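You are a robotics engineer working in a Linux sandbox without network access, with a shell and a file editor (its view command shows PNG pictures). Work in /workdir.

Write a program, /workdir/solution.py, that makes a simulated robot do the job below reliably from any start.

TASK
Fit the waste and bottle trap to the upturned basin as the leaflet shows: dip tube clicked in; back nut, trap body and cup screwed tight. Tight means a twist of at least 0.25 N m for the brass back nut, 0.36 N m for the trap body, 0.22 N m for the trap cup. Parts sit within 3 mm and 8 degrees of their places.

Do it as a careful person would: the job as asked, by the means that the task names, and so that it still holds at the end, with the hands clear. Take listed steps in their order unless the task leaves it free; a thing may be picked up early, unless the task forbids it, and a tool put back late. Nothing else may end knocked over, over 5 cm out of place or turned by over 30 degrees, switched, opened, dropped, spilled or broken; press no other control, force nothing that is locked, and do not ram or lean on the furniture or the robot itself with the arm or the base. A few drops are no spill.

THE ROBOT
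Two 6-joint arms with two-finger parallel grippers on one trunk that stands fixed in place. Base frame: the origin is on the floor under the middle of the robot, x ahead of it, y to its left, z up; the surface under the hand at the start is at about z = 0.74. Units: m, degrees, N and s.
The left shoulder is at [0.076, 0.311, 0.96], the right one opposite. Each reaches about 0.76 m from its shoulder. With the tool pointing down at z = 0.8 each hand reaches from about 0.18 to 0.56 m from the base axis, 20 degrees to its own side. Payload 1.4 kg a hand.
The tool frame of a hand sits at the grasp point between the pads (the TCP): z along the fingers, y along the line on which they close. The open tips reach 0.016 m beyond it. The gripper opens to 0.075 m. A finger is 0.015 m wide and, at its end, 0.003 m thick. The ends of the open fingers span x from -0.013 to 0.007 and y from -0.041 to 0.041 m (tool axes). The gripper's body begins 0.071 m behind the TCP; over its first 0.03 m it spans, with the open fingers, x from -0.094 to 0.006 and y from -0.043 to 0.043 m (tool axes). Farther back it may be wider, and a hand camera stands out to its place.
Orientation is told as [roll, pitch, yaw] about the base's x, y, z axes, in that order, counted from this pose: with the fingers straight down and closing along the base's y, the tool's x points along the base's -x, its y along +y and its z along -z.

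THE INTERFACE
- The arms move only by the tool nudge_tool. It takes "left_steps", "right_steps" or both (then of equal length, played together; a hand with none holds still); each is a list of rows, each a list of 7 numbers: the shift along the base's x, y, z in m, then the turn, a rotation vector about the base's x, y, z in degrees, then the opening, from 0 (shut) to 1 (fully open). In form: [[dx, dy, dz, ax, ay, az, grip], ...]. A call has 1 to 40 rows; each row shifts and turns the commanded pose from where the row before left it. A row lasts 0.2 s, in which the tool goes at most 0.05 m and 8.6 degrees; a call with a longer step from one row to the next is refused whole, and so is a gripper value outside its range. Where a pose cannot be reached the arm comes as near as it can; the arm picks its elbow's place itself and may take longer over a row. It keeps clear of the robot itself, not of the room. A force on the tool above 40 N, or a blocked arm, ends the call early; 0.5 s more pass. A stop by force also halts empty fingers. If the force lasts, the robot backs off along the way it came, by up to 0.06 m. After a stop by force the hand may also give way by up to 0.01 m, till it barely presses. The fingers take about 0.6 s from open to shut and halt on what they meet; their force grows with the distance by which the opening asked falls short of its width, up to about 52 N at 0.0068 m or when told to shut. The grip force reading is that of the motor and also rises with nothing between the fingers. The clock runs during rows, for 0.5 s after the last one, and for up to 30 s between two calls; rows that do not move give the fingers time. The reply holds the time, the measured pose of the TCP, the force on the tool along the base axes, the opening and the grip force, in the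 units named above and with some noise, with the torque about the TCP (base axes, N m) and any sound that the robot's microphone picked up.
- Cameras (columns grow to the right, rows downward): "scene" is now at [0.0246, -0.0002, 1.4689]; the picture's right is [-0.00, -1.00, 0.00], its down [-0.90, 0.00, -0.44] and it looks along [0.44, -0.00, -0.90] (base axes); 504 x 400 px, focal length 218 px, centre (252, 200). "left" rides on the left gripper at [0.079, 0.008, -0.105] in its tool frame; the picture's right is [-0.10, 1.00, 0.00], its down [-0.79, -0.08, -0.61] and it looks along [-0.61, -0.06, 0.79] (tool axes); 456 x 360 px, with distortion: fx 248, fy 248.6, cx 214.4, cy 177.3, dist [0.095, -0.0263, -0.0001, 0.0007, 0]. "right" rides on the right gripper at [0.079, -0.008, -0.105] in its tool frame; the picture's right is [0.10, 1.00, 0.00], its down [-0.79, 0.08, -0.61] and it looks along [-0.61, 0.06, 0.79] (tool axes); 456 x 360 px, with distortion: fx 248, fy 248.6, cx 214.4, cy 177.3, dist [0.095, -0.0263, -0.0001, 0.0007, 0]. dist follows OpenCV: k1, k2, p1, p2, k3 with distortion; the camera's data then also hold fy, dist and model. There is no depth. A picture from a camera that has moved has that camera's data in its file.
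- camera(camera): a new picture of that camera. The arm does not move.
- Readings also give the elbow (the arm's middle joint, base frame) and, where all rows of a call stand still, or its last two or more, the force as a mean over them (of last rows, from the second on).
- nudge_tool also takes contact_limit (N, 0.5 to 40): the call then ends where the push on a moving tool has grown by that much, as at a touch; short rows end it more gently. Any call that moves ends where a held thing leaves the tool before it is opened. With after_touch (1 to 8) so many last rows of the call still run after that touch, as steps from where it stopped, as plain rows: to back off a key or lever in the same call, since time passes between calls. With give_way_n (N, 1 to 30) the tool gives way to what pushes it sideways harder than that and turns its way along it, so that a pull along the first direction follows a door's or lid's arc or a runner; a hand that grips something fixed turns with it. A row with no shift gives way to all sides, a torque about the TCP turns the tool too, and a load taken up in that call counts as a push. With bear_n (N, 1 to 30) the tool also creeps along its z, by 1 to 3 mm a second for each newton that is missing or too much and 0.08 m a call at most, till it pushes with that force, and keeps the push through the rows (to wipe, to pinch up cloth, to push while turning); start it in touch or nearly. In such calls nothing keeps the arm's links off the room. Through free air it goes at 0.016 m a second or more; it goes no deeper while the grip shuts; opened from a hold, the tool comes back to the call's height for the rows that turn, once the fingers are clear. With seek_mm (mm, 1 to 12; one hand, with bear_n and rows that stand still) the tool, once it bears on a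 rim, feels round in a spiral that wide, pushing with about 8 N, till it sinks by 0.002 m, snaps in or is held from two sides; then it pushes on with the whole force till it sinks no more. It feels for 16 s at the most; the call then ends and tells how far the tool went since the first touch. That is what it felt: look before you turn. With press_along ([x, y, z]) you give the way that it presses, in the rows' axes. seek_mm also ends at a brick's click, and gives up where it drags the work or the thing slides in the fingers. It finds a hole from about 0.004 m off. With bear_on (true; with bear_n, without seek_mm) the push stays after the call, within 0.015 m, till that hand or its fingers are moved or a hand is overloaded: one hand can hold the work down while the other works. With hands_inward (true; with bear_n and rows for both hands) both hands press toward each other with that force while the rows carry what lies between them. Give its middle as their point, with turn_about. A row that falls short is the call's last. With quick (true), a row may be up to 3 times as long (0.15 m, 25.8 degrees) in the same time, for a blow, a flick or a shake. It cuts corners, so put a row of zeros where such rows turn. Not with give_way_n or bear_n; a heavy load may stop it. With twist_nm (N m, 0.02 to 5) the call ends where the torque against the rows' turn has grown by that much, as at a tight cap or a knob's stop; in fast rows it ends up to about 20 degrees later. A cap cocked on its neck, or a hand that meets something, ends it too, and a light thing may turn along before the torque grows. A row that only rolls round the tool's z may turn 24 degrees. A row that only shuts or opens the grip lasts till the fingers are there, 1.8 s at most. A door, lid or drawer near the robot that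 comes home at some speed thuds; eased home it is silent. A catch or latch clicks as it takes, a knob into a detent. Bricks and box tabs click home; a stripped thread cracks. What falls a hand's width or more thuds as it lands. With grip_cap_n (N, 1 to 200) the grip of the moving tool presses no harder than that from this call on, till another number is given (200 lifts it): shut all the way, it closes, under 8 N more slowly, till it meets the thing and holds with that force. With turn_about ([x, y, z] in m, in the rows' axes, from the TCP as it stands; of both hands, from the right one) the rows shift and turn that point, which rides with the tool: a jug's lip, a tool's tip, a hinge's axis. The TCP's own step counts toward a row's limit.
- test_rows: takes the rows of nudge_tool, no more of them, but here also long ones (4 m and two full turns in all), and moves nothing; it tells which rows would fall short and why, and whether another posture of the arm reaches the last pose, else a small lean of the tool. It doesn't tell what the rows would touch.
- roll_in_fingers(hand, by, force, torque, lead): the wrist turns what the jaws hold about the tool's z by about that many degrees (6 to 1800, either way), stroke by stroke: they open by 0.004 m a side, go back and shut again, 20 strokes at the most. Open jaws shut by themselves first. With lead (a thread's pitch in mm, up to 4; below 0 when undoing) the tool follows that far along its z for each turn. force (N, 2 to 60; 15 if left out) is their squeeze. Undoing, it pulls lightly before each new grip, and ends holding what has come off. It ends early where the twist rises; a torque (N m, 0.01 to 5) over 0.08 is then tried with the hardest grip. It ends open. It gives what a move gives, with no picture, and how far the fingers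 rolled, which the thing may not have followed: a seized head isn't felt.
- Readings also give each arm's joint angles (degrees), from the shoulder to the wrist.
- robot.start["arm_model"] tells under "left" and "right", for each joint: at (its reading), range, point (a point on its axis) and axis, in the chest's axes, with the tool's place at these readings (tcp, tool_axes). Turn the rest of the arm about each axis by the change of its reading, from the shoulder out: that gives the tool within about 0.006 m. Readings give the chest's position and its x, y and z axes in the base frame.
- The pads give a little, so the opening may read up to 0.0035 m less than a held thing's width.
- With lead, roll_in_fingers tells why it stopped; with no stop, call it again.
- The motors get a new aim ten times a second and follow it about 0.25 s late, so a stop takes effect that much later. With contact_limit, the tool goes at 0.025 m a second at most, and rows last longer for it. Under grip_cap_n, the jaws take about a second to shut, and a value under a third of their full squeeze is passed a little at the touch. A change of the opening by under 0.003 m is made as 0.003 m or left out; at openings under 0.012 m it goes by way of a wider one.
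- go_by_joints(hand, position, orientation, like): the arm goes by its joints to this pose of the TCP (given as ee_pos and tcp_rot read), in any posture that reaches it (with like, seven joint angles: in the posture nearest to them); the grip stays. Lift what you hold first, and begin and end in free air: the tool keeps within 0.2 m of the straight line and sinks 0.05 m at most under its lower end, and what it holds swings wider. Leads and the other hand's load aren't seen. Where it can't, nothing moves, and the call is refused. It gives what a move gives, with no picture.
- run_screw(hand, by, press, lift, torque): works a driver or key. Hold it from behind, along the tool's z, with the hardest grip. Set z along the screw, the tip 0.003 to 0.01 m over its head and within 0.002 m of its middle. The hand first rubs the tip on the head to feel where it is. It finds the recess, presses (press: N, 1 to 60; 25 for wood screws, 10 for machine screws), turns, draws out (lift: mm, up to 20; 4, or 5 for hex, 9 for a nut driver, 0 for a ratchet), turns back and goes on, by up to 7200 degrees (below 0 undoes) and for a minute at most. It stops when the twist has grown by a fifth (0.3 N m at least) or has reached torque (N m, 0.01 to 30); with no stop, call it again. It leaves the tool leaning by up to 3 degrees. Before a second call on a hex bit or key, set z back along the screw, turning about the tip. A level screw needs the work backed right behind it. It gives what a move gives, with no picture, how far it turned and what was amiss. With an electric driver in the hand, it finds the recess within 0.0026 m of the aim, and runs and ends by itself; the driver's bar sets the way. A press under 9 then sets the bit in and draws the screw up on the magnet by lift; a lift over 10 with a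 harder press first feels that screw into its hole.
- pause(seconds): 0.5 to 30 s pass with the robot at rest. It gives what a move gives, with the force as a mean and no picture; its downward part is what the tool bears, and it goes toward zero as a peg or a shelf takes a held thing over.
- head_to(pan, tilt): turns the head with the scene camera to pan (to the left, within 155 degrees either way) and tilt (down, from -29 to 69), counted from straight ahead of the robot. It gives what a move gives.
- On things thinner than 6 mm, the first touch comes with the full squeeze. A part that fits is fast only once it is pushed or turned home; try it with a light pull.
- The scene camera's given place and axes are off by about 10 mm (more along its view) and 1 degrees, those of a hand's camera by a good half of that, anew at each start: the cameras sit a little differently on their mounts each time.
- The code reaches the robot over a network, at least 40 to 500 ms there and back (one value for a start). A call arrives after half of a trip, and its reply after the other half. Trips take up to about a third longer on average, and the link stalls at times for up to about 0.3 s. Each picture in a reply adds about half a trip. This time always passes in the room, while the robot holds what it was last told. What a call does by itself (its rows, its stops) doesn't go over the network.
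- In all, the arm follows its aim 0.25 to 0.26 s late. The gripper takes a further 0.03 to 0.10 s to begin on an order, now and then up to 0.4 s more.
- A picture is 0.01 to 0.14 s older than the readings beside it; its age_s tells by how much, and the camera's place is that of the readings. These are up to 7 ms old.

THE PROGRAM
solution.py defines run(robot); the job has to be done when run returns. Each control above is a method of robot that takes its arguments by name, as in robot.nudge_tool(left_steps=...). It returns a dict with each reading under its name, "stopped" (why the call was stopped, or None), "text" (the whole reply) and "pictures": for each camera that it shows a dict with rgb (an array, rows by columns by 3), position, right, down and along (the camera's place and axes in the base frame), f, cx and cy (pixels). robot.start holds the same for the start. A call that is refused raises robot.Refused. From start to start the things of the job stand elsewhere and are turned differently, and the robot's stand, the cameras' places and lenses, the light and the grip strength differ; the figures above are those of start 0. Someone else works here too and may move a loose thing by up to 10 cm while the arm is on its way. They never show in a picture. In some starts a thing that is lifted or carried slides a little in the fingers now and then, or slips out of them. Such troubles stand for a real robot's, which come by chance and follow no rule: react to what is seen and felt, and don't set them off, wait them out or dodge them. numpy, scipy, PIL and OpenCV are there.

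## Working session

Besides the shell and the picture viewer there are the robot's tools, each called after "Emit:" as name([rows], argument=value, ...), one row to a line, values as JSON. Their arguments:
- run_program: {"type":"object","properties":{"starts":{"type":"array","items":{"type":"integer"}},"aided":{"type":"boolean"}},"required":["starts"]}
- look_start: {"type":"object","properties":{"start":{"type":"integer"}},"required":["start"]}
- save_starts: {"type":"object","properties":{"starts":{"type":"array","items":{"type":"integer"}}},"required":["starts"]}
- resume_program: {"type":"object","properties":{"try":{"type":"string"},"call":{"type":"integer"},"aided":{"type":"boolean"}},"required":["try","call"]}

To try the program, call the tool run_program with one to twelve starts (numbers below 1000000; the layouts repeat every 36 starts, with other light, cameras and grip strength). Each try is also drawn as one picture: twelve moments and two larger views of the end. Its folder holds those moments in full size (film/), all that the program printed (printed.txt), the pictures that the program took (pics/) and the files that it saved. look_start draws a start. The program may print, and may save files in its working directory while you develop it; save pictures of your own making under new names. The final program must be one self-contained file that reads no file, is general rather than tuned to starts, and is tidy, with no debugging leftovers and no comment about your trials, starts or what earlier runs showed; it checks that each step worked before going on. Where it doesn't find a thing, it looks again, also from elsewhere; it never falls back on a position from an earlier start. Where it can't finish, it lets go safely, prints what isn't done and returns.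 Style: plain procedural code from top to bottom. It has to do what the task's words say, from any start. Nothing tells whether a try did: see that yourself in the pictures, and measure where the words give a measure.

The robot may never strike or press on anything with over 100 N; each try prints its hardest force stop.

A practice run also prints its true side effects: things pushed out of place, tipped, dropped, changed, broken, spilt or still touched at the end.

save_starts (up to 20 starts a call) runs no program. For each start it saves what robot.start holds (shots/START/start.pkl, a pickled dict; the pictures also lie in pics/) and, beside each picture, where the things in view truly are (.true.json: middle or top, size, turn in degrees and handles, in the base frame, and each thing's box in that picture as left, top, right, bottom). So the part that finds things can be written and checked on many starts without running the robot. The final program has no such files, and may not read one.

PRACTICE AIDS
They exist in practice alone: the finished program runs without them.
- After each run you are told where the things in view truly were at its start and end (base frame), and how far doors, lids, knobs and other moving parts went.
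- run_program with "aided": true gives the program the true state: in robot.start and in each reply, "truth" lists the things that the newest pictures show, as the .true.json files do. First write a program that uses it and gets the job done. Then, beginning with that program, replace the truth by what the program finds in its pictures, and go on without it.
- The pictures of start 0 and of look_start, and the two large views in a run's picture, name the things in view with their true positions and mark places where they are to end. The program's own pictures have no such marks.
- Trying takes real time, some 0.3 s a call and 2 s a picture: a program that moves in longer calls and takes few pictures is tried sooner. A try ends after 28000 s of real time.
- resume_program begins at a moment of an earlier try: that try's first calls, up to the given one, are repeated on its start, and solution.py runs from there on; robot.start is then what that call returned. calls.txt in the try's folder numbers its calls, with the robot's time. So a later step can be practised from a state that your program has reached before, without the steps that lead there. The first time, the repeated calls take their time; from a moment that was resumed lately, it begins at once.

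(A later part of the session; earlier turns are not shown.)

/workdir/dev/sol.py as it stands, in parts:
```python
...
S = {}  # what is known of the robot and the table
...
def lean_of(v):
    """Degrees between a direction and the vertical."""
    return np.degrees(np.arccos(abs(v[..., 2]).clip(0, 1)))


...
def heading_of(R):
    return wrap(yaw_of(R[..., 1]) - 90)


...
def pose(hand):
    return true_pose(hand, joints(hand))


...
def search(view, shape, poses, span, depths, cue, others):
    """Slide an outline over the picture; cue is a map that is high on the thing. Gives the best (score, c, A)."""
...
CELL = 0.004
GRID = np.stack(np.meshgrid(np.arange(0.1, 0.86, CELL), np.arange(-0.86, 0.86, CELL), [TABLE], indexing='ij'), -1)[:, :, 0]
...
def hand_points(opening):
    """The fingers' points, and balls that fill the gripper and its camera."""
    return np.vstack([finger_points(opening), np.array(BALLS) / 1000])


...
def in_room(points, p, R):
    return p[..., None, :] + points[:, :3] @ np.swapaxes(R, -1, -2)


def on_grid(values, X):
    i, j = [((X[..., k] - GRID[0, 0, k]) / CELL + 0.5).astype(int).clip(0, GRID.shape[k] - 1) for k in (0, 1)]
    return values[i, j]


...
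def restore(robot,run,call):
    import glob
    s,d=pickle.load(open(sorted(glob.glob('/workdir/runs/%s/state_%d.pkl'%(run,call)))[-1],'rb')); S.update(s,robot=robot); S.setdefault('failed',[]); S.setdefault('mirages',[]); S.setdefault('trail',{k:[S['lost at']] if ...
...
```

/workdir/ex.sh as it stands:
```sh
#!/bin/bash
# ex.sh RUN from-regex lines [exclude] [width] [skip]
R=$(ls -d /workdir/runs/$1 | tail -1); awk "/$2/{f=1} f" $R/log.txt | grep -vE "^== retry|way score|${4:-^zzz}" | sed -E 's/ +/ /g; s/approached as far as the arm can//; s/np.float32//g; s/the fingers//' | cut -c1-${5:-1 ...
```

```bash
cd /workdir; ls runs/090_start39/film; python3 -c "
from PIL import Image
import glob
f=sorted(glob.glob('runs/090_start39/film/*'))
im=Image.open(f[-1]); print(im.size); im.resize((im.size[0]*900//im.size[0],im.size[1]*900//im.size[0])).save('dev/z.png')"; cat src/s3_room.py
```

```text
00_0s.png
01_25s.png
02_48s.png
03_75s.png
04_104s.png
05_127s.png
06_166s.png
07_200s.png
08_254s.png
09_321s.png
10_386s.png
11_473s.png
(640, 400)
# ---------------------------------------------------------------- room for the arm

CELL = 0.004
GRID = np.stack(np.meshgrid(np.arange(0.1, 0.86, CELL), np.arange(-0.86, 0.86, CELL), [TABLE], indexing='ij'), -1)[:, :, 0]
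BLADE = [(16, -6, 7, 3), (12, -8, 7, 3), (8, -12, 7, 3.5), (0, -19, 7, 4.5), (-8, -24, 7, 5.5), (-16, -29, 7, 6.5),
         (-30, -38, 8, 11), (-44, -50, 9, 15), (-58, -62, 10, 18)]  # a finger in mm: z, from x, to x, thickness
BALLS = ([(x, y, z, 14) for x in (-80, -56, -32, -8) for y in (-32, -11, 11, 32) for z in (-85, -100)]
         + [(-93, y, z, 4) for y in (-42, 0, 42) for z in (-73, -100)]
         + [(-44, 0, -125, 42), (-44, 0, -166, 42), (40, 0, -118, 18), (76, 8, -120, 22), (76, -8, -120, 22)])
HULL = np.array([(0, 0, 0, 20), (71, 0, -120, 24), (-44, 0, -60, 68), (-44, 0, -166, 54), (-44, 30, -90, 34),
                 (-44, -30, -90, 34)]) / 1000
FOLDED = np.radians([0, -10, 100, 80, 90, 0])
BOARD = np.array([0.125, 0.092])  # half its length and width
ROW, RAIL = 0.046, 0.011  # a row of washers from the board's middle, a rail from its row's middle


def finger_points(opening):
    """Points on the fingers: x, y, z, radius."""
    return np.array([(x, side * (opening * 500 + y), z, 0) for z, x0, x1, thickness in BLADE
                     for x in np.linspace(x0, x1, 4) for y in (0, thickness) for side in (1, -1)]) / 1000


def hand_points(opening):
    """The fingers' points, and balls that fill the gripper and its camera."""
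    return np.vstack([finger_points(opening), np.array(BALLS) / 1000])


def part_points(name, c, A):
    """Small balls on a part's outside."""
    a = np.arange(8) * np.pi / 4
    rims = [s['origin'] + np.c_[r * np.cos(a), r * np.sin(a), 0 * a + z] @ s['axes'].T for s in SHAPE[name]
            for r in [s['P'][:, 0].max()] for z in np.linspace(s['P'][:, 1].min(), s['P'][:, 1].max(), 3)]
    X = c + np.concatenate(rims) @ A.T
    return np.c_[X, np.full(len(X), 0.002)]


def load_points(hand):
    """The hand as it is now, with what it holds."""
    points = hand_points(width(hand))
    if hand in S['held']:
        key, c, A = S['held'][hand]
        points = np.vstack([points, part_points(kind(key), c, A)])
    return points


def in_room(points, p, R):
    return p[..., None, :] + points[:, :3] @ np.swapaxes(R, -1, -2)


def on_grid(values, X):
    i, j = [((X[..., k] - GRID[0, 0, k]) / CELL + 0.5).astype(int).clip(0, GRID.shape[k] - 1) for k in (0, 1)]
    return values[i, j]


def gap_to_ground(X):
    """Distance from the table, the washer board and its rails."""
    c, A = S['board']
    along, across, height = np.moveaxis(abs((X - c) @ A), -1, 0)
    board = np.maximum(np.maximum(along - BOARD[0], across - BOARD[1]), height - 0.006)
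    rails = np.maximum(np.maximum(along - BOARD[0], abs(abs(across - ROW) - RAIL) - 0.0028), height - 0.014)
    return np.minimum(X[..., 2] - TABLE, np.minimum(board, rails))


def gap_to_plate(X):
    """Distance from the plate that carries the arms."""
    return np.linalg.norm(np.stack([X[..., 0] - 0.166, abs(X[..., 1]) - 0.432, abs(X[..., 2] - 0.84) - 0.0185], -1).clip(0), axis=-1)


def gap_to_things(X, skip=()):
    """Distance from the known parts, from everything else that stands on the table, and from the plate."""
    gap = np.min([gap_to_plate(X), *[np.hypot(on_grid(away, X), (X[..., 2] - top).clip(0)) for away, top in S['clutter']]], 0)
    for key, (c, A) in S['things'].items():
        near = apart(X, c) < (0.24 if key == 'basin' else 0.18)
        if key not in skip and near.any():
            gap[near] = np.minimum(gap[near], distance(SHAPE[kind(key)], c, A, X[near]))
    return gap


def room(hand, qs, points, skip=()):
    """Clearance of the given points of the hand, and of the forearm, in each posture."""
    X = in_room(points, *true_pose(hand, qs))
    elbow, wrist, _ = arm_points(hand, qs + joint_error(qs, S['errors'][hand]))
    forearm = np.stack([elbow + (wrist - elbow) * u for u in (0.4, 0.6, 0.8, 1)], -2)
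    X, radii = np.concatenate([X, forearm], -2), np.r_[points[:, 3], [0.04] * 4]
    return (gap_to_things(X, skip) - radii).min(-1), (gap_to_ground(X) - radii).min(-1)


def gap_to_trunk(hand, q):
    """How far the robot, going by its readings, finds the hand from the plate and from its own arm's foot."""
    X = in_room(HULL, *forward(hand, q))
    gap = np.minimum(gap_to_plate(X), apart(X, SHOULDER[hand]) - 0.065) - HULL[:, 3]
    return np.where(-SIDE[hand] * q[..., 0] < np.radians(75), gap.min(-1), 0)


def ease(hand, p, R):
    """Degrees of joint travel, or millimetres from the trunk, in hand at a pose; below one where it cannot be taken."""
    q = solve(hand, p, R)
    return np.minimum(margin(q), 1000 * gap_to_trunk(hand, q) - 8)


def way_to(hand, q1):
    """Postures that lead to q1, with the arm raised or drawn in as far as it takes to clear everything."""
    q0, points, best = joints(hand), load_points(hand), (-np.inf, None)
    for drawn in (0, 0.4, 0.8):
        for raised in np.radians([0, 6, 12, 20, 30, 42, 56]):
            over = [q + drawn * (FOLDED - q) * [0, 1, 1, 1, 0, 0] for q in (q0, q1)]
            corners = [q0, *[np.r_[q[0], max(q[1] - raised, min(q[1], -0.6)), q[2:]] for q in over], q1]
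            legs = [np.linspace(a, b, int(np.degrees(abs(b - a).max()) / 2) + 2) for a, b in zip(corners, corners[1:])]
            qs = np.vstack(legs)
            gaps = np.minimum(*room(hand, qs, points))
            gone = np.degrees(np.r_[0, np.cumsum(abs(np.diff(qs, axis=0)).max(1))])
            need = np.minimum(0.03, np.minimum(gaps[0] + gone * 0.001, gaps[-1] + (gone[-1] - gone) * 0.001) - 0.002)
            short = (gaps - need).clip(None, 0)
            score = short.min() + 0.1 * short.sum() - 0.002 * (gap_to_trunk(hand, qs) < 0.009).sum() - raised * 1e-4 - drawn * 2e-4
            if score > best[0]:
                best = score, np.vstack([np.vstack([leg[3::3], leg[-1:]]) for leg in legs])
            if score > -0.001:
                return best[1]
    say('   way score %.3f' % best[0]) if best[0] < -0.005 else None  # dev
    return best[1]


def travel(hand, q):
    """Swing an arm to a posture, once the other one is out of the way."""
    for other in S['out'] - {hand}:
        park(other)
    S['out'].add(hand)
    for _ in range(2):
        if follow(hand, way_to(hand, q)) or not S['reply']['stopped']:
            S['adrift'].add(hand)
            return
    raise RuntimeError(f'the {hand} arm is held up')


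def move_to(hand, p, R):
    travel(hand, solve(hand, p, R))


def park(hand):
    follow(hand, way_to(hand, FOLDED + np.radians([65 * SIDE[hand], 0, 0, 0, 0, 0])))
    S['out'].discard(hand)


def look_at(hand, target, reach, side=0, slant=0):
    """A picture of a place from about that far, that many degrees round it and that far off the vertical."""
    gaze = unit(np.array([-0.25, 0.45, 0.93] if hand in S['held'] else [-0.37, 0, 0.93]))
    turns, tilts, reaches = combine(np.arange(-90, 91, 15), np.arange(-30, 56, 5), [reach, reach + 0.04])
    R = tilted(bearing(hand, target) + turns, tilts)
    eye = target - reaches[:, None] * (R @ gaze)
    p = eye - R @ S['mount'][hand][0]
    free, gaps = ease(hand, p, R), np.minimum(*room(hand, solve(hand, p, R), load_points(hand)))
    sight = target + (eye - target)[:, None] * np.linspace(0.2, 0.8, 7)[:, None]
    hidden = distance(SHAPE['basin'], *S['things']['basin'], sight).min(1) < 0.02
    cost = (abs(lean_of(R @ gaze) - slant) + 0.3 * abs(turns - side) + 200 * (reaches - reach) + 30 * hidden
            + 3 * (8 - free).clip(0) + 2000 * (0.035 - gaps).clip(0))
    cost[(free < 2) | (gaps < 0.01)] = np.inf
    if np.isinf(cost.min()):
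        return None
    move_to(hand, p[cost.argmin()], R[cost.argmin()])
    return look(hand)
```

View /workdir/dev/z.png

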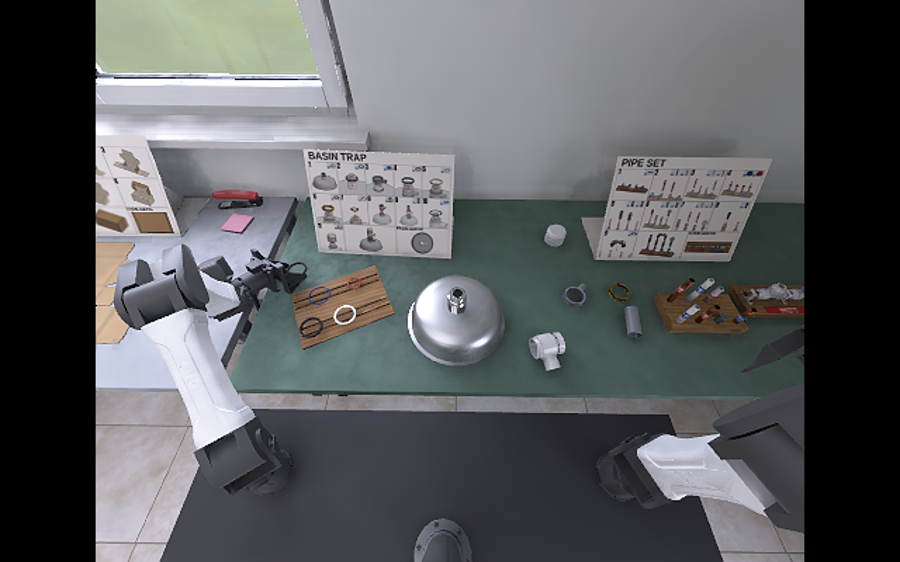

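```bash
cd /workdir; sed -n '/^def from_above(/,/^def find_basin/p;/^def map_clutter(/,/^def ways_to/p' src/s4_find.py | head -90
```

```text
def from_above(values, height=0.0):
    """A map of the head's picture, laid out on the grid of the table."""
    return sample(values.astype(np.float32), project(S['head'], GRID + UP * height))


def ring_mean(values, inner, outer):
    r = np.hypot(*np.mgrid[-40:41, -40:41]) * CELL
    kernel = ((r >= inner) & (r <= outer)).astype(np.float32)
    return cv2.filter2D(values, -1, kernel / kernel.sum())


def wooden():
    tan = S['head']['warm'] - S['head']['cool']
    return from_above((tan - np.median(tan[S['head']['off'] < 0.5]) > 0.2) & (S['head']['off'] > 2), 0.008)


def find_basin():
def map_clutter():
    """Note where the table is not free. Things at its back may be as tall as the leaflets."""
    green = from_above(S['head']['off'] < 1) > 0.5
    green = cv2.morphologyEx(green.astype(np.uint8), cv2.MORPH_OPEN, np.ones((5, 5)))
    table = np.zeros_like(green)
    cv2.fillConvexPoly(table, cv2.convexHull(cv2.findNonZero(green)), 1)
    table = np.maximum.accumulate(cv2.erode(table, np.ones((7, 7))), 0)
    taken = cv2.morphologyEx((from_above(unexplained()) > 0.5) * table, cv2.MORPH_OPEN, np.ones((3, 3)))
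    count, blobs = cv2.connectedComponents(taken)
    large = (np.bincount(blobs.ravel(), minlength=count) * CELL ** 2 > 0.025)[blobs] * taken
    small, big, tall, S['edge'] = [cv2.distanceTransform(1 - cells, cv2.DIST_L2, 5) * CELL
                                   for cells in (taken, large, large * (GRID[..., 0] > 0.58), 1 - table)]
    S['clutter'] = [(small, TABLE + 0.06), (big, 0.875), (tall, 1.01)]


def likely_places():
    """Places where the head sees something small that is not yet known, the likeliest first."""
    taken = from_above(unexplained(), 0.012) * (S['edge'] > 0)
    score = np.minimum(ring_mean(taken, 0, 0.032), 0.6) - 0.8 * ring_mean(taken, 0.055, 0.075) + 0.1 * ring_mean(taken, 0, 0.04)
    score *= np.where(S['clutter'][1][0] > 0.02, 1, 0.5) * (S['edge'] > 0)
    score *= (np.minimum(*[apart(GRID, shoulder) for shoulder in SHOULDER.values()]) < 0.78) & (abs(GRID[..., 1]) < 0.7)
    places = []
    while score.max() > 0.1 and len(places) < 12:
        places.append(GRID.reshape(-1, 3)[score.argmax()] + UP * 0.012)
        say('  likely', mm(places[-1][:2]), '%.2f' % score.max()) if DEV['quiet'] else None  # dev
        score[apart(GRID, places[-1]) < 0.055] = 0
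    return places


def nearer_hands(p):
    return sorted(SIDE, key=lambda hand: apart(p, SHOULDER[hand]))


def lying_at(name, middle, yaw, side=1):
    """The pose of a long part on its side. side: 1 with the trap body's outlet to the left of its axis, else -1."""
    z = yawed(yaw)[:, 0]
    x = np.cross(UP, z) * side
    A = turn(z * side * np.radians(DROOP[name])) @ np.c_[x, np.cross(z, x), z]
    return at_height(middle, TABLE + AXIS_HEIGHT[name]) - z * HEIGHT[name] / 2, A


def laid_flat(name, c, A):
    """The resting pose on the table that is nearest to this one."""
    if is_lying(name, A):
        return lying_at(name, middle_of(name, c, A), yaw_of(A[:, 2]), -1 if A[2, 1] < 0 else 1)
    flat = at_height(c, TABLE), yawed(yaw_of(A[:, 0]))
    return overturned(name, *flat) if is_overturned(name, A) else flat


def ways_to_rest(name, place):
```

```bash
cd /workdir/dev; cat > i2.py <<'EOT'
from sol import *
import sol
restore(None,'090_start39',146)
p,R=pose('left'); print(p.round(3), 'tilt',lean_of(R[:,2]).round(), heading_of(R).round())
P=hand_points(0.058); X=in_room(P,p,R)
e=on_grid(S['edge'],X)
out=e<=0
print('outside pts', np.c_[X[out],P[out,3]].round(3)[np.argsort((X[:,2]-P[:,3])[out])[:5]])
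print('ymax',(X[:,1]+P[:,3]).max())
j=np.flatnonzero(S['edge'][int((0.55-0.1)/CELL)]>0); print('table y',GRID[0,j[0],1],GRID[0,j[-1],1])
import glob,pickle
for f in sorted(glob.glob('/workdir/runs/0[89][0-9]_start*')):
    st=sorted(glob.glob(f+'/state_*.pkl'),key=lambda s:int(s.split('_')[-1][:-4]))
    if not st or f.split('/')[-1][:3] not in('088','090'): continue
    restore(None,f.split('/')[-1],int(st[0].split('_')[-1][:-4]))
    j=np.flatnonzero(S['edge'][int((0.45-0.1)/CELL)]>0); i=np.flatnonzero(S['edge'][:,215]>0)
    print(f.split('_')[-1],'y %.2f %.2f x0 %.2f board y %.2f'%(GRID[0,j[0],1],GRID[0,j[-1],1],GRID[i[0],0,0],S['board'][0][1]),end=' | ')
EOT
python3 i2.py
```

```text
[0.584 0.485 0.751] tilt 76.0 -23.0
outside pts [[0.462 0.542 0.707 0.022]
 [0.456 0.527 0.708 0.022]
 [0.47  0.533 0.742 0.018]
 [0.582 0.524 0.745 0.   ]
 [0.572 0.534 0.747 0.   ]]
ymax 0.5928668656342939
table y -0.86 0.5200000000000012
start0 y -0.86 0.54 x0 0.19 board y 0.34 | start22 y -0.86 0.68 x0 0.18 board y 0.45 | start34 y -0.84 0.47 x0 0.19 board y 0.27 | start4 y -0.86 0.55 x0 0.18 board y 0.35 | start44 y -0.82 0.54 x0 0.18 board y 0.30 | start45 y -0.86 0.60 x0 0.19 board y 0.39 | start48 y -0.86 0.57 x0 0.24 board y 0.37 | start49 y -0.86 0.64 x0 0.23 board y 0.44 | start57 y -0.86 0.62 x0 0.24 board y 0.43 | start63 y -0.86 0.57 x0 0.28 board y 0.36 | start67 y -0.84 0.63 x0 0.18 board y 0.44 | start71 y -0.82 0.47 x0 0.20 board y 0.22 | start37 y -0.86 0.57 x0 0.28 board y 0.34 | start38 y -0.86 0.54 x0 0.32 board y 0.33 | start39 y -0.86 0.52 x0 0.23 board y 0.30 | start40 y -0.86 0.59 x0 0.14 board y 0.38 | start41 y -0.86 0.56 x0 0.28 board y 0.37 | start42 y -0.86 0.66 x0 0.24 board y 0.45 | start43 y -0.86 0.48 x0 0.23 board y 0.23 | start46 y -0.84 0.53 x0 0.17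 board y 0.26 | start47 y -0.86 0.58 x0 0.14 board y 0.38 | start53 y -0.86 0.68 x0 0.27 board y 0.46 | start59 y -0.86 0.57 x0 0.28 board y 0.37 | start64 y -0.86 0.54 x0 0.18 board y 0.30 | 
```

```bash
cd /workdir; ./ex.sh 090_start42 '== red call' 34 'viewpoint|stack |truly|nothing' 120
```

```text
== red call 408 t984 12:47 cpu 39
 plan red left cost 4/4 tilt 15 hd 62
 seen 76 red 0.64 1.00 raw z 752.1 lean 1.2 [442.0 427.2 753.2] {off -18 14 -0 y-95/80}
 seen 77 red 0.69 1.00 raw z 752.1 lean 0.8 [441.7 424.6 752.5] {off -18 12 -1 y-95/80}
 rails 0.0269
 held 78 0.00 [0.0 0.0 0.0] tip 0.0 w 22.3 unseen
 TROUBLE the red slipped out of 
 find again red [441.6 425.3 804.0] [441.7 424.6 752.5] [441.7 424.6 752.5]
board [417.0 454.0 740.0] 80 0.06
 seen 80 red 0.86 1.00 raw z 749.7 lean 2.5 [443.2 422.8 753.3] {off -17 10 -0 y-95/0}
 plan red left cost 8/7 tilt 25 hd 13
 seen 81 red 0.60 1.00 raw z 757.7 lean 3.0 [441.6 426.6 755.3] {off -18 14 2 y-95/31}
 seen 82 red 0.51 1.00 raw z 753.7 lean 0.8 [439.8 425.6 753.4] {off -20 13 -0 y-95/31}
 held 83 0.00 [0.0 0.0 0.0] tip 0.0 w 22.7 unseen
 TROUBLE the red slipped out of 
 find again red [440.0 426.8 803.2] [439.8 425.6 753.4] [439.8 425.6 753.4]
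board [418.1 453.3 740.0] 79 0.06
 seen 85 red 0.79 1.00 raw z 750.5 lean 1.5 [441.6 424.9 753.4] {off -16 12 -0 y-99/0}
 plan red left cost 5/1 tilt 35 hd 62
 seen 86 red 0.67 1.00 raw z 755.9 lean 1.1 [441.5 424.1 755.1] {off -16 11 2 y-99/79}
 seen 87 red 0.59 1.00 raw z 755.6 lean 1.2 [439.9 426.2 755.2] {off -18 13 2 y-99/79}
 bad width 0.0269
 bad width 0.0266
 TROUBLE  missed the red
 plan red left cost 6/5 tilt 10 hd -108
 seen 88 red 0.70 1.00 raw z 750.5 lean 2.2 [440.5 424.7 752.3] {off -20 12 -1 y-97/-90}
 seen 89 red 0.61 1.00 raw z 750.3 lean 2.2 [441.7 423.0 752.3] {off -18 10 -1 y-97/-89}
 bad width 0.0295
 bad width 0.0293
 TROUBLE  missed the red
 plan red left cost 8/8 tilt 15 hd 62
 seen 90 red 0.64 1.00 raw z 755.4 lean 0.7 [446.7 423.7 754.6] {off -17 12 1 y-97/79}
 seen 91 red 0.73 1.00 raw z 752.6 lean 0.1 [444.8 422.3 752.9] {off -19 10 -1 y-97/79}
 bad width 0.0271
```

```bash
cd /workdir; ./ex.sh 090_start42 '== cup call' 60 'viewpoint|nothing|held |seen |plan' 120 | head -40;  echo; grep -n -B8 -A3 'not found again' runs/090_start59/log.txt | sed -E 's/ +/ /g' | cut -c1-120
```

```text
== cup call 876 t2118 12:56 cpu 81
 stack 166 0.68 270 [0.6 2.6 -0.3] raw [-0.7 2.9 0.0] lean 1.0
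 truly {-1 0 959 t0 y-175}
 stack 167 0.67 124 [-0.2 -0.1 -0.4] raw [-0.6 0.2 -0.3] lean 0.5
 touched [1.2 0.4 8.3] hu 2.3 from -1.1
 drawn [-2.1 -0.3 0.0] hu -7.8 deg 65
 pulled up 3.8 of 11.0 [-3.8, -2.0, -13.2]
 TROUBLE the cup did not catch its thread
 stack 169 0.66 213 [-2.8 -1.0 1.5] raw [-4.0 -2.8 2.6] lean 0.9
 seated blue 169 True 0.74 [-1.1 -1.6 1.1] lean 0.7 {-1 0 920 t0 y162} 
 stack 171 0.68 278 [-0.2 3.7 -1.4] raw [-2.2 4.2 -0.8] lean 0.9
 truly {4 0 959 t1 y-174}
 stack 172 0.65 125 [-0.5 0.3 -0.1] raw [-0.9 0.5 -0.1] lean 0.5
 touched [-0.9 -0.5 1.6] hu 1.6 from -1.4
 drawn [-3.0 -1.0 0.0] hu -2.0 deg 65
 pulled up 3.8 of 11.0 [-4.6, -1.5, -14.9]
 TROUBLE the cup did not catch its thread
 stack 174 0.75 199 [-1.6 -0.7 0.9] raw [-2.3 -1.6 1.2] lean 0.8
 seated blue 174 True 0.69 [-0.5 -1.2 0.7] lean 0.4 {0 0 920 t0 y162} 
 stack 176 0.70 273 [0.5 3.3 -0.4] raw [-0.5 3.5 0.1] lean 0.9
 truly {-1 2 960 t1 y-174}
 stack 177 0.69 124 [-0.4 0.1 -0.3] raw [-0.9 0.4 -0.3] lean 0.6
 touched [-1.6 -0.7 5.0] hu 4.9 from 1.6
 drawn [-1.2 -1.0 0.0] hu -1.1 deg 65
 pulled up 3.6 of 11.0 [-6.7, -0.7, -15.2]
 TROUBLE the cup did not catch its thread
 stack 179 0.70 188 [-4.3 -1.0 0.7] raw [-4.9 -2.1 1.1] lean 0.9
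 seated blue 179 False 0.61 [-0.6 -1.1 0.8] lean 0.7 {0 0 920 t0 y161} ((-0.10378313), (-0.26301527))
 stack 180 0.78 218 [-0.1 0.4 0.3] raw [-0.8 0.4 1.0] lean 0.5
 seated blue 180 True 0.56 [-1.6 0.7 0.8] lean 0.6 {0 0 920 t0 y161} 
 stack 182 0.70 274 [0.6 3.9 -0.6] raw [0.4 4.0 -0.3] lean 0.7
 truly {0 1 958 t0 y-174}
 stack 183 0.56 122 [0.2 -0.3 0.6] raw [0.2 0.3 0.6] lean 0.6
 touched [-1.4 -0.8 0.2] hu 4.2 from 0.5
 drawn [-2.5 -1.5 0.0] hu -0.5 deg 65
 pulled up 2.0 of 11.0 [-7.9, 0.9, -6.8]
 screwing cup 0.2 left tilt 20 from 45 to -74
 !! c1087 stopped in row 5 (left hand): twist
 twist free 0.13 0.30 0.52
 tight after 1008 z 923.4 free [0.09 0.13 0.17] higher 0.0

264- pulled up 1.5 of 11.0 [-7.4, -11.9, -7.5]
265- screwing cup 13.7 left tilt 40 from 3 to -61
266- sight 180 0.54 [2.2 -1.1 1.9] z 929.5 {0 0 954 t0 y-71}
267- sight 181 0.29 [-0.1 -2.1 0.4] z 929.5 {0 0 954 t0 y-71}
268- find stack again
269- stack 182 0.27 273 [0.0 0.0 0.0] raw [-11.1 0.3 -14.7] lean 1.6
270- stack 183 0.28 287 [0.0 0.0 0.0] raw [-2.1 -1.4 -1.4] lean 0.4
271- stack 184 0.31 325 [0.0 0.0 0.0] raw [-3.6 -2.2 -1.3] lean 0.4
272: TROUBLE the waste was not found again
273-== retry cup call 1011 t2717 13:00 cpu 88
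274- seated cup 185 True 0.72 [-2.1 -2.2 -0.6] lean 0.6 {0 0 954 t0 y-71} 
275- screwing cup 12.1 left tilt 40 from 3 to -56
```

```bash
cd /workdir; cat > dev/i3.py <<'EOT'
import re,glob,numpy as np
out={}
for f in sorted(glob.glob('/workdir/runs/0[89]*/log.txt')):
    if f.split('/')[-2][:3]<'084': continue
    L=open(f).read().split('\n'); key=None; hu=None
    for i,l in enumerate(L):
        m=re.match(r'== (retry )?(first |second )?(\w+) call',l)
        if m: key=m.group(3)
        m=re.search(r'drawn .* hu (-?[\d.]+)',l)
        if m: hu=float(m.group(1))
        m=re.search(r'pulled up (-?[\d.]+) of ([\d.]+) \[.*, (-?[\d.]+)\]',l)
        if m:
            nxt=next((x for x in L[i+1:] if re.search('TROUBLE|tight after',x)),'')
            out.setdefault(key,[]).append((float(m.group(1)),float(m.group(3)),hu,'T' if 'tight' in nxt else 'n' if 'catch' in nxt else '?'))
for k,v in out.items():
    v=sorted(v); print(k,len(v),'low: force', np.percentile([x[1] for x in v if x[0]<2.5],[0,50,100]) , ' '.join('%.1f/%.0f/%s%s'%x for x in v if x[0]>=2.5))
EOT
python3 dev/i3.py; sed -n '/^def follow_board(/,/^def /p;/^def find_board(/,/^def /p;/^def find_basin_and_board(/,/^def /p;/^def set_board(/,/^def /p' src/s4_find.py
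```

```text
nut 31 low: force [-12.1  -6.1  -1.8] 2.5/-5/-1.8T 2.6/-13/1.1T 2.7/-5/-0.8T 2.8/-13/-1.2T 2.8/-10/1.4T 2.9/-11/-2.0T 3.0/-12/-0.8T 3.1/-8/0.6T 3.2/-12/0.6T 3.3/-10/1.5T 3.3/-7/0.5T 3.5/-11/-2.7T 3.6/-11/-2.0T 3.7/-11/-1.0T 3.8/-11/4.5T 3.8/-10/1.3T 3.9/-11/-0.2T 4.0/-11/-1.8T 4.5/-8/-0.6T 5.6/-9/-0.5T
body 30 low: force [-15.4  -8.6  -5. ] 2.6/-5/-3.1T 2.7/-14/0.8T 3.0/-14/-1.5T
cup 43 low: force [-9.6 -7.1 -1.8] 2.5/-8/2.5T 2.7/-5/-1.0n 2.7/-5/0.0T 2.8/-7/-2.8T 3.2/-8/0.3T 3.5/-5/-2.3n 3.6/-15/-1.1n 3.8/-15/-2.0n 3.8/-13/-7.8n 5.6/-3/3.7n 6.1/-5/2.9n 7.2/-3/0.1n 8.3/-3/4.0n 9.1/-4/2.4n 9.4/-4/-1.2n 9.4/-2/0.5n 9.5/-4/-5.3n 15.8/-3/-6.5n 17.1/-1/-6.9n 17.3/-4/-9.3n
def find_board():
    """The washer board's middle and axes, either way round."""
    boards, wood = [], cv2.morphologyEx((wooden() > 0.5).astype(np.uint8), cv2.MORPH_CLOSE, np.ones((5, 5)))
    for contour in cv2.findContours(wood, cv2.RETR_EXTERNAL, cv2.CHAIN_APPROX_NONE)[0]:
        box = cv2.boxPoints(cv2.minAreaRect(contour))[:, ::-1] * CELL + GRID[0, 0, :2]
        short, long = sorted([box[1] - box[0], box[2] - box[1]], key=np.linalg.norm)
        sizes = np.array([np.linalg.norm(long), np.linalg.norm(short), cv2.contourArea(contour) * CELL ** 2])
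        wrong = abs(sizes / [*2 * BOARD, 4 * BOARD.prod()] - 1).sum()
        boards.append((wrong, np.r_[box.mean(0), TABLE], yawed(yaw_of(long))))
    wrong, *board = min(boards, key=lambda b: b[0], default=(1, None))
    say('board', mm(board[0]), '%.0f %.2f' % (yaw_of(board[1][:, 0]), wrong)) if wrong < 1 else None  # dev
    return board if wrong < 0.5 else None


def find_basin_and_board():
def find_basin_and_board():
    basin, board = find_basin(), find_board()
    if basin is None or board is None:
        return False
    (middle, A), head = board, S['head']
    grey_rings = ring_mean(from_above(head['cool'] - head['warm'] + head['light'], 0.015), 0.022, 0.031)
    if on_grid(grey_rings, middle + A[:, 1] * ROW) > on_grid(grey_rings, middle - A[:, 1] * ROW):
        A = A @ yawed(180)
    S['board'] = middle, A
    S['things'].update(basin=(basin, np.eye(3)), waste=(basin, np.eye(3)))
    for key, place in ON_BOARD.items():
        S['things'][key] = at_height(middle + A[:, :2] @ place, RAIL_TOP), np.eye(3)
    return True


def follow_board(place):
def follow_board(place):
    """Let the head see whether the board has been moved, and its washers with it. Gives where a place on it now is."""
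    overview()
    (c0, A0), (c, A) = S['board'], find_board() or S['board']
    Y = yawed(wrap(2 * yaw_of(A0.T @ A[:, 0])) / 2)
    if apart(c, c0) < 0.025 and abs(yaw_of(Y[:, 0])) < 8:
        return place
    move_board(c - c0, Y)
    return c + Y @ (place - c0)


def unexplained():
```

```bash
cd /workdir; cat > dev/i4.py <<'EOT'
import re,glob,sys,numpy as np
name=sys.argv[1]; rows=[]
for f in sorted(glob.glob('/workdir/runs/0[89]*/log.txt')):
    run=f.split('/')[-2]
    if run[:3]<'081': continue
    L=open(f).read().split('\n')
    for i,l in enumerate(L):
        m=re.match(r' plan %s (\w+) cost (\d+)/(\d+) tilt (-?\d+) hd (-?\d+)'%name,l)
        if not m: continue
        seg=[]
        for x in L[i+1:i+14]:
            if x.startswith(' plan') or x.startswith('=='): break
            seg.append(x)
        seen=[re.search(r'\[.* ([\d.]+)\] \{off (-?\d+) (-?\d+) (-?\d+) y(-?\d+)/(-?\d+)',x) for x in seg if ' seen ' in x and 'NOT' not in x]
        if len(seen)<2 or not seen[-1]: continue
        s=seen[-1]; z=float(s.group(1))
        if z<748 or z>760: continue
        held=[x for x in seg if x.startswith('  held')]
        rel=(int(s.group(6))-int(s.group(5))+90)%180-90
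        res='miss' if not held else 'LOST' if 'unseen' in held[0] else 'ok'
        h=re.search(r'\[(.*)\] tip ([\d.]+) w ([\d.]+)',held[0]) if held else None
        rows.append((run,abs(rel),int(m.group(4)),z,int(s.group(4)),sum('rails' in x for x in seg),res,h.group(3) if h else '', any('TROUBLE' in x for x in seg)))
print(len(rows),'ok',sum(r[6]=='ok' for r in rows))
for lo,hi in((0,15),(15,35),(35,60),(60,91)):
    r=[x for x in rows if lo<=x[1]<hi]; print('rel',lo,hi,len(r),'ok',sum(x[6]=='ok' for x in r),'rails',sum(x[5]>0 for x in r))
for lo,hi in((-60,10),(10,22),(22,36),(36,70)):
    r=[x for x in rows if lo<=x[2]<hi]; print('tilt',lo,hi,len(r),'ok',sum(x[6]=='ok' for x in r))
for lo,hi in((-9,-1),(-1,0),(0,1),(1,9)):
    r=[x for x in rows if lo<=x[4]<hi]; print('dz',lo,hi,len(r),'ok',sum(x[6]=='ok' for x in r))
print(' | '.join('%s r%d t%d z%.0f dz%d rl%d %s %s'%r[:8] for r in rows if r[6]!='ok' or r[5] or name=='red' and float(r[7])>25.5).replace('_start','_'))
EOT
python3 dev/i4.py red;  python3 dev/i4.py blue; sed -n '/^def upright_grasps(/,/^def /p;/^def pinch_pose(/,/^def /p;/^def opening_for(/,/^def /p' src/s5_grasp.py
```

```text
63 ok 51
rel 0 15 53 ok 46 rails 3
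rel 15 35 1 ok 0 rails 0
rel 35 60 4 ok 3 rails 0
rel 60 91 5 ok 2 rails 0
tilt -60 10 1 ok 0
tilt 10 22 41 ok 35
tilt 22 36 17 ok 13
tilt 36 70 4 ok 3
dz -9 -1 2 ok 2
dz -1 0 17 ok 13
dz 0 1 31 ok 28
dz 1 9 13 ok 8
082_22 r6 t15 z752 dz-1 rl0 ok 26.6 | 084_2 r85 t25 z755 dz2 rl0 LOST 24.1 | 084_33 r5 t15 z753 dz0 rl0 LOST 22.3 | 088_34 r2 t20 z753 dz-1 rl0 miss  | 088_34 r3 t20 z754 dz0 rl1 ok 23.0 | 088_48 r4 t15 z754 dz0 rl1 LOST 24.2 | 090_37 r87 t35 z754 dz1 rl0 LOST 24.2 | 090_40 r10 t53 z754 dz1 rl0 ok 26.6 | 090_40 r77 t-25 z754 dz1 rl0 LOST 22.0 | 090_40 r25 t50 z756 dz2 rl0 LOST 22.0 | 090_42 r5 t15 z752 dz-1 rl1 LOST 22.3 | 090_42 r54 t25 z753 dz0 rl0 LOST 22.7 | 090_42 r2 t35 z755 dz2 rl0 miss  | 090_42 r8 t10 z752 dz-1 rl0 miss  | 090_42 r4 t15 z753 dz-1 rl0 miss  | 090_53 r1 t15 z752 dz-2 rl0 ok 26.7
60 ok 43
rel 0 15 50 ok 38 rails 0
rel 15 35 2 ok 1 rails 0
rel 35 60 1 ok 0 rails 0
rel 60 91 7 ok 4 rails 0
tilt -60 10 1 ok 1
tilt 10 22 25 ok 18
tilt 22 36 25 ok 19
tilt 36 70 9 ok 5
dz -9 -1 8 ok 7
dz -1 0 32 ok 21
dz 0 1 16 ok 12
dz 1 9 4 ok 3
081_11 r4 t20 z753 dz-1 rl0 LOST 35.5 | 081_20 r3 t20 z752 dz-1 rl0 LOST 35.2 | 081_20 r87 t25 z753 dz-1 rl0 LOST 34.8 | 081_20 r34 t30 z754 dz0 rl0 LOST 35.8 | 084_0 r3 t20 z753 dz-1 rl0 LOST 35.4 | 084_0 r3 t15 z753 dz-1 rl0 LOST 34.7 | 084_2 r5 t35 z753 dz-1 rl0 LOST 35.7 | 084_21 r2 t30 z753 dz-1 rl0 LOST 37.2 | 084_33 r5 t20 z753 dz-1 rl0 LOST 35.6 | 088_22 r3 t15 z754 dz-1 rl0 LOST 37.1 | 088_63 r4 t30 z752 dz-2 rl0 LOST 36.1 | 090_37 r88 t40 z754 dz0 rl0 LOST 35.0 | 090_37 r57 t40 z756 dz2 rl0 LOST 34.0 | 090_43 r13 t40 z754 dz0 rl0 LOST 35.4 | 090_47 r4 t20 z753 dz-1 rl0 LOST 35.3 | 090_47 r83 t25 z753 dz-1 rl0 LOST 34.4 | 090_59 r6 t45 z754 dz0 rl0 LOST 35.8
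def pinch_pose(name, foot, heading, tilt, tips):
    """Tool poses round an upright part, with the fingertips that far above its foot."""
    R, t = tilted(heading, tilt), np.radians(tilt) + 0 * np.asarray(heading)
    x = 0.0055 * np.sin(t)
    z = (0.0165 * np.cos(t) + 0.0068 * abs(np.sin(t)) - PINCH[name] + tips - x * np.sin(t)) / np.cos(t)
    return foot + UP * PINCH[name] - apply(R, np.stack([x, 0 * x, z], -1)), R


def upright_grasps(name, c, A):
def upright_grasps(name, c, A):
    """Tool poses, the width they close on, their style, their cost, and the part's pose as it goes with them."""
    headings = np.arange(30, 360, 60) if name == 'nut' else np.arange(0, 360, 10)
    heading, tilt, choice, short = combine(headings, [*range(-40, 51, 5), 53, 56, 59, 62], range(len(TIPS[name])), (0, 0.006, 0.01))
    p, R = pinch_pose(name, -short[:, None] * yawed(heading)[..., 0], heading, tilt, np.take(TIPS[name], choice.astype(int)))
    turned = A @ yawed(heading * (not SYMMETRY[name]))
    return (c + p @ A.T, A @ R, np.full(len(p), ACROSS[name]), tilt + 1000 * choice, 4 * choice + 1500 * short,
            np.tile(c, (len(p), 1)), turned)


def overturned_grasps(name, c, A):
def opening_for(across):
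    return min(OPEN, across + 0.017)


def posture_cost(hand, p, R, rises=(0, 0.045)):
```

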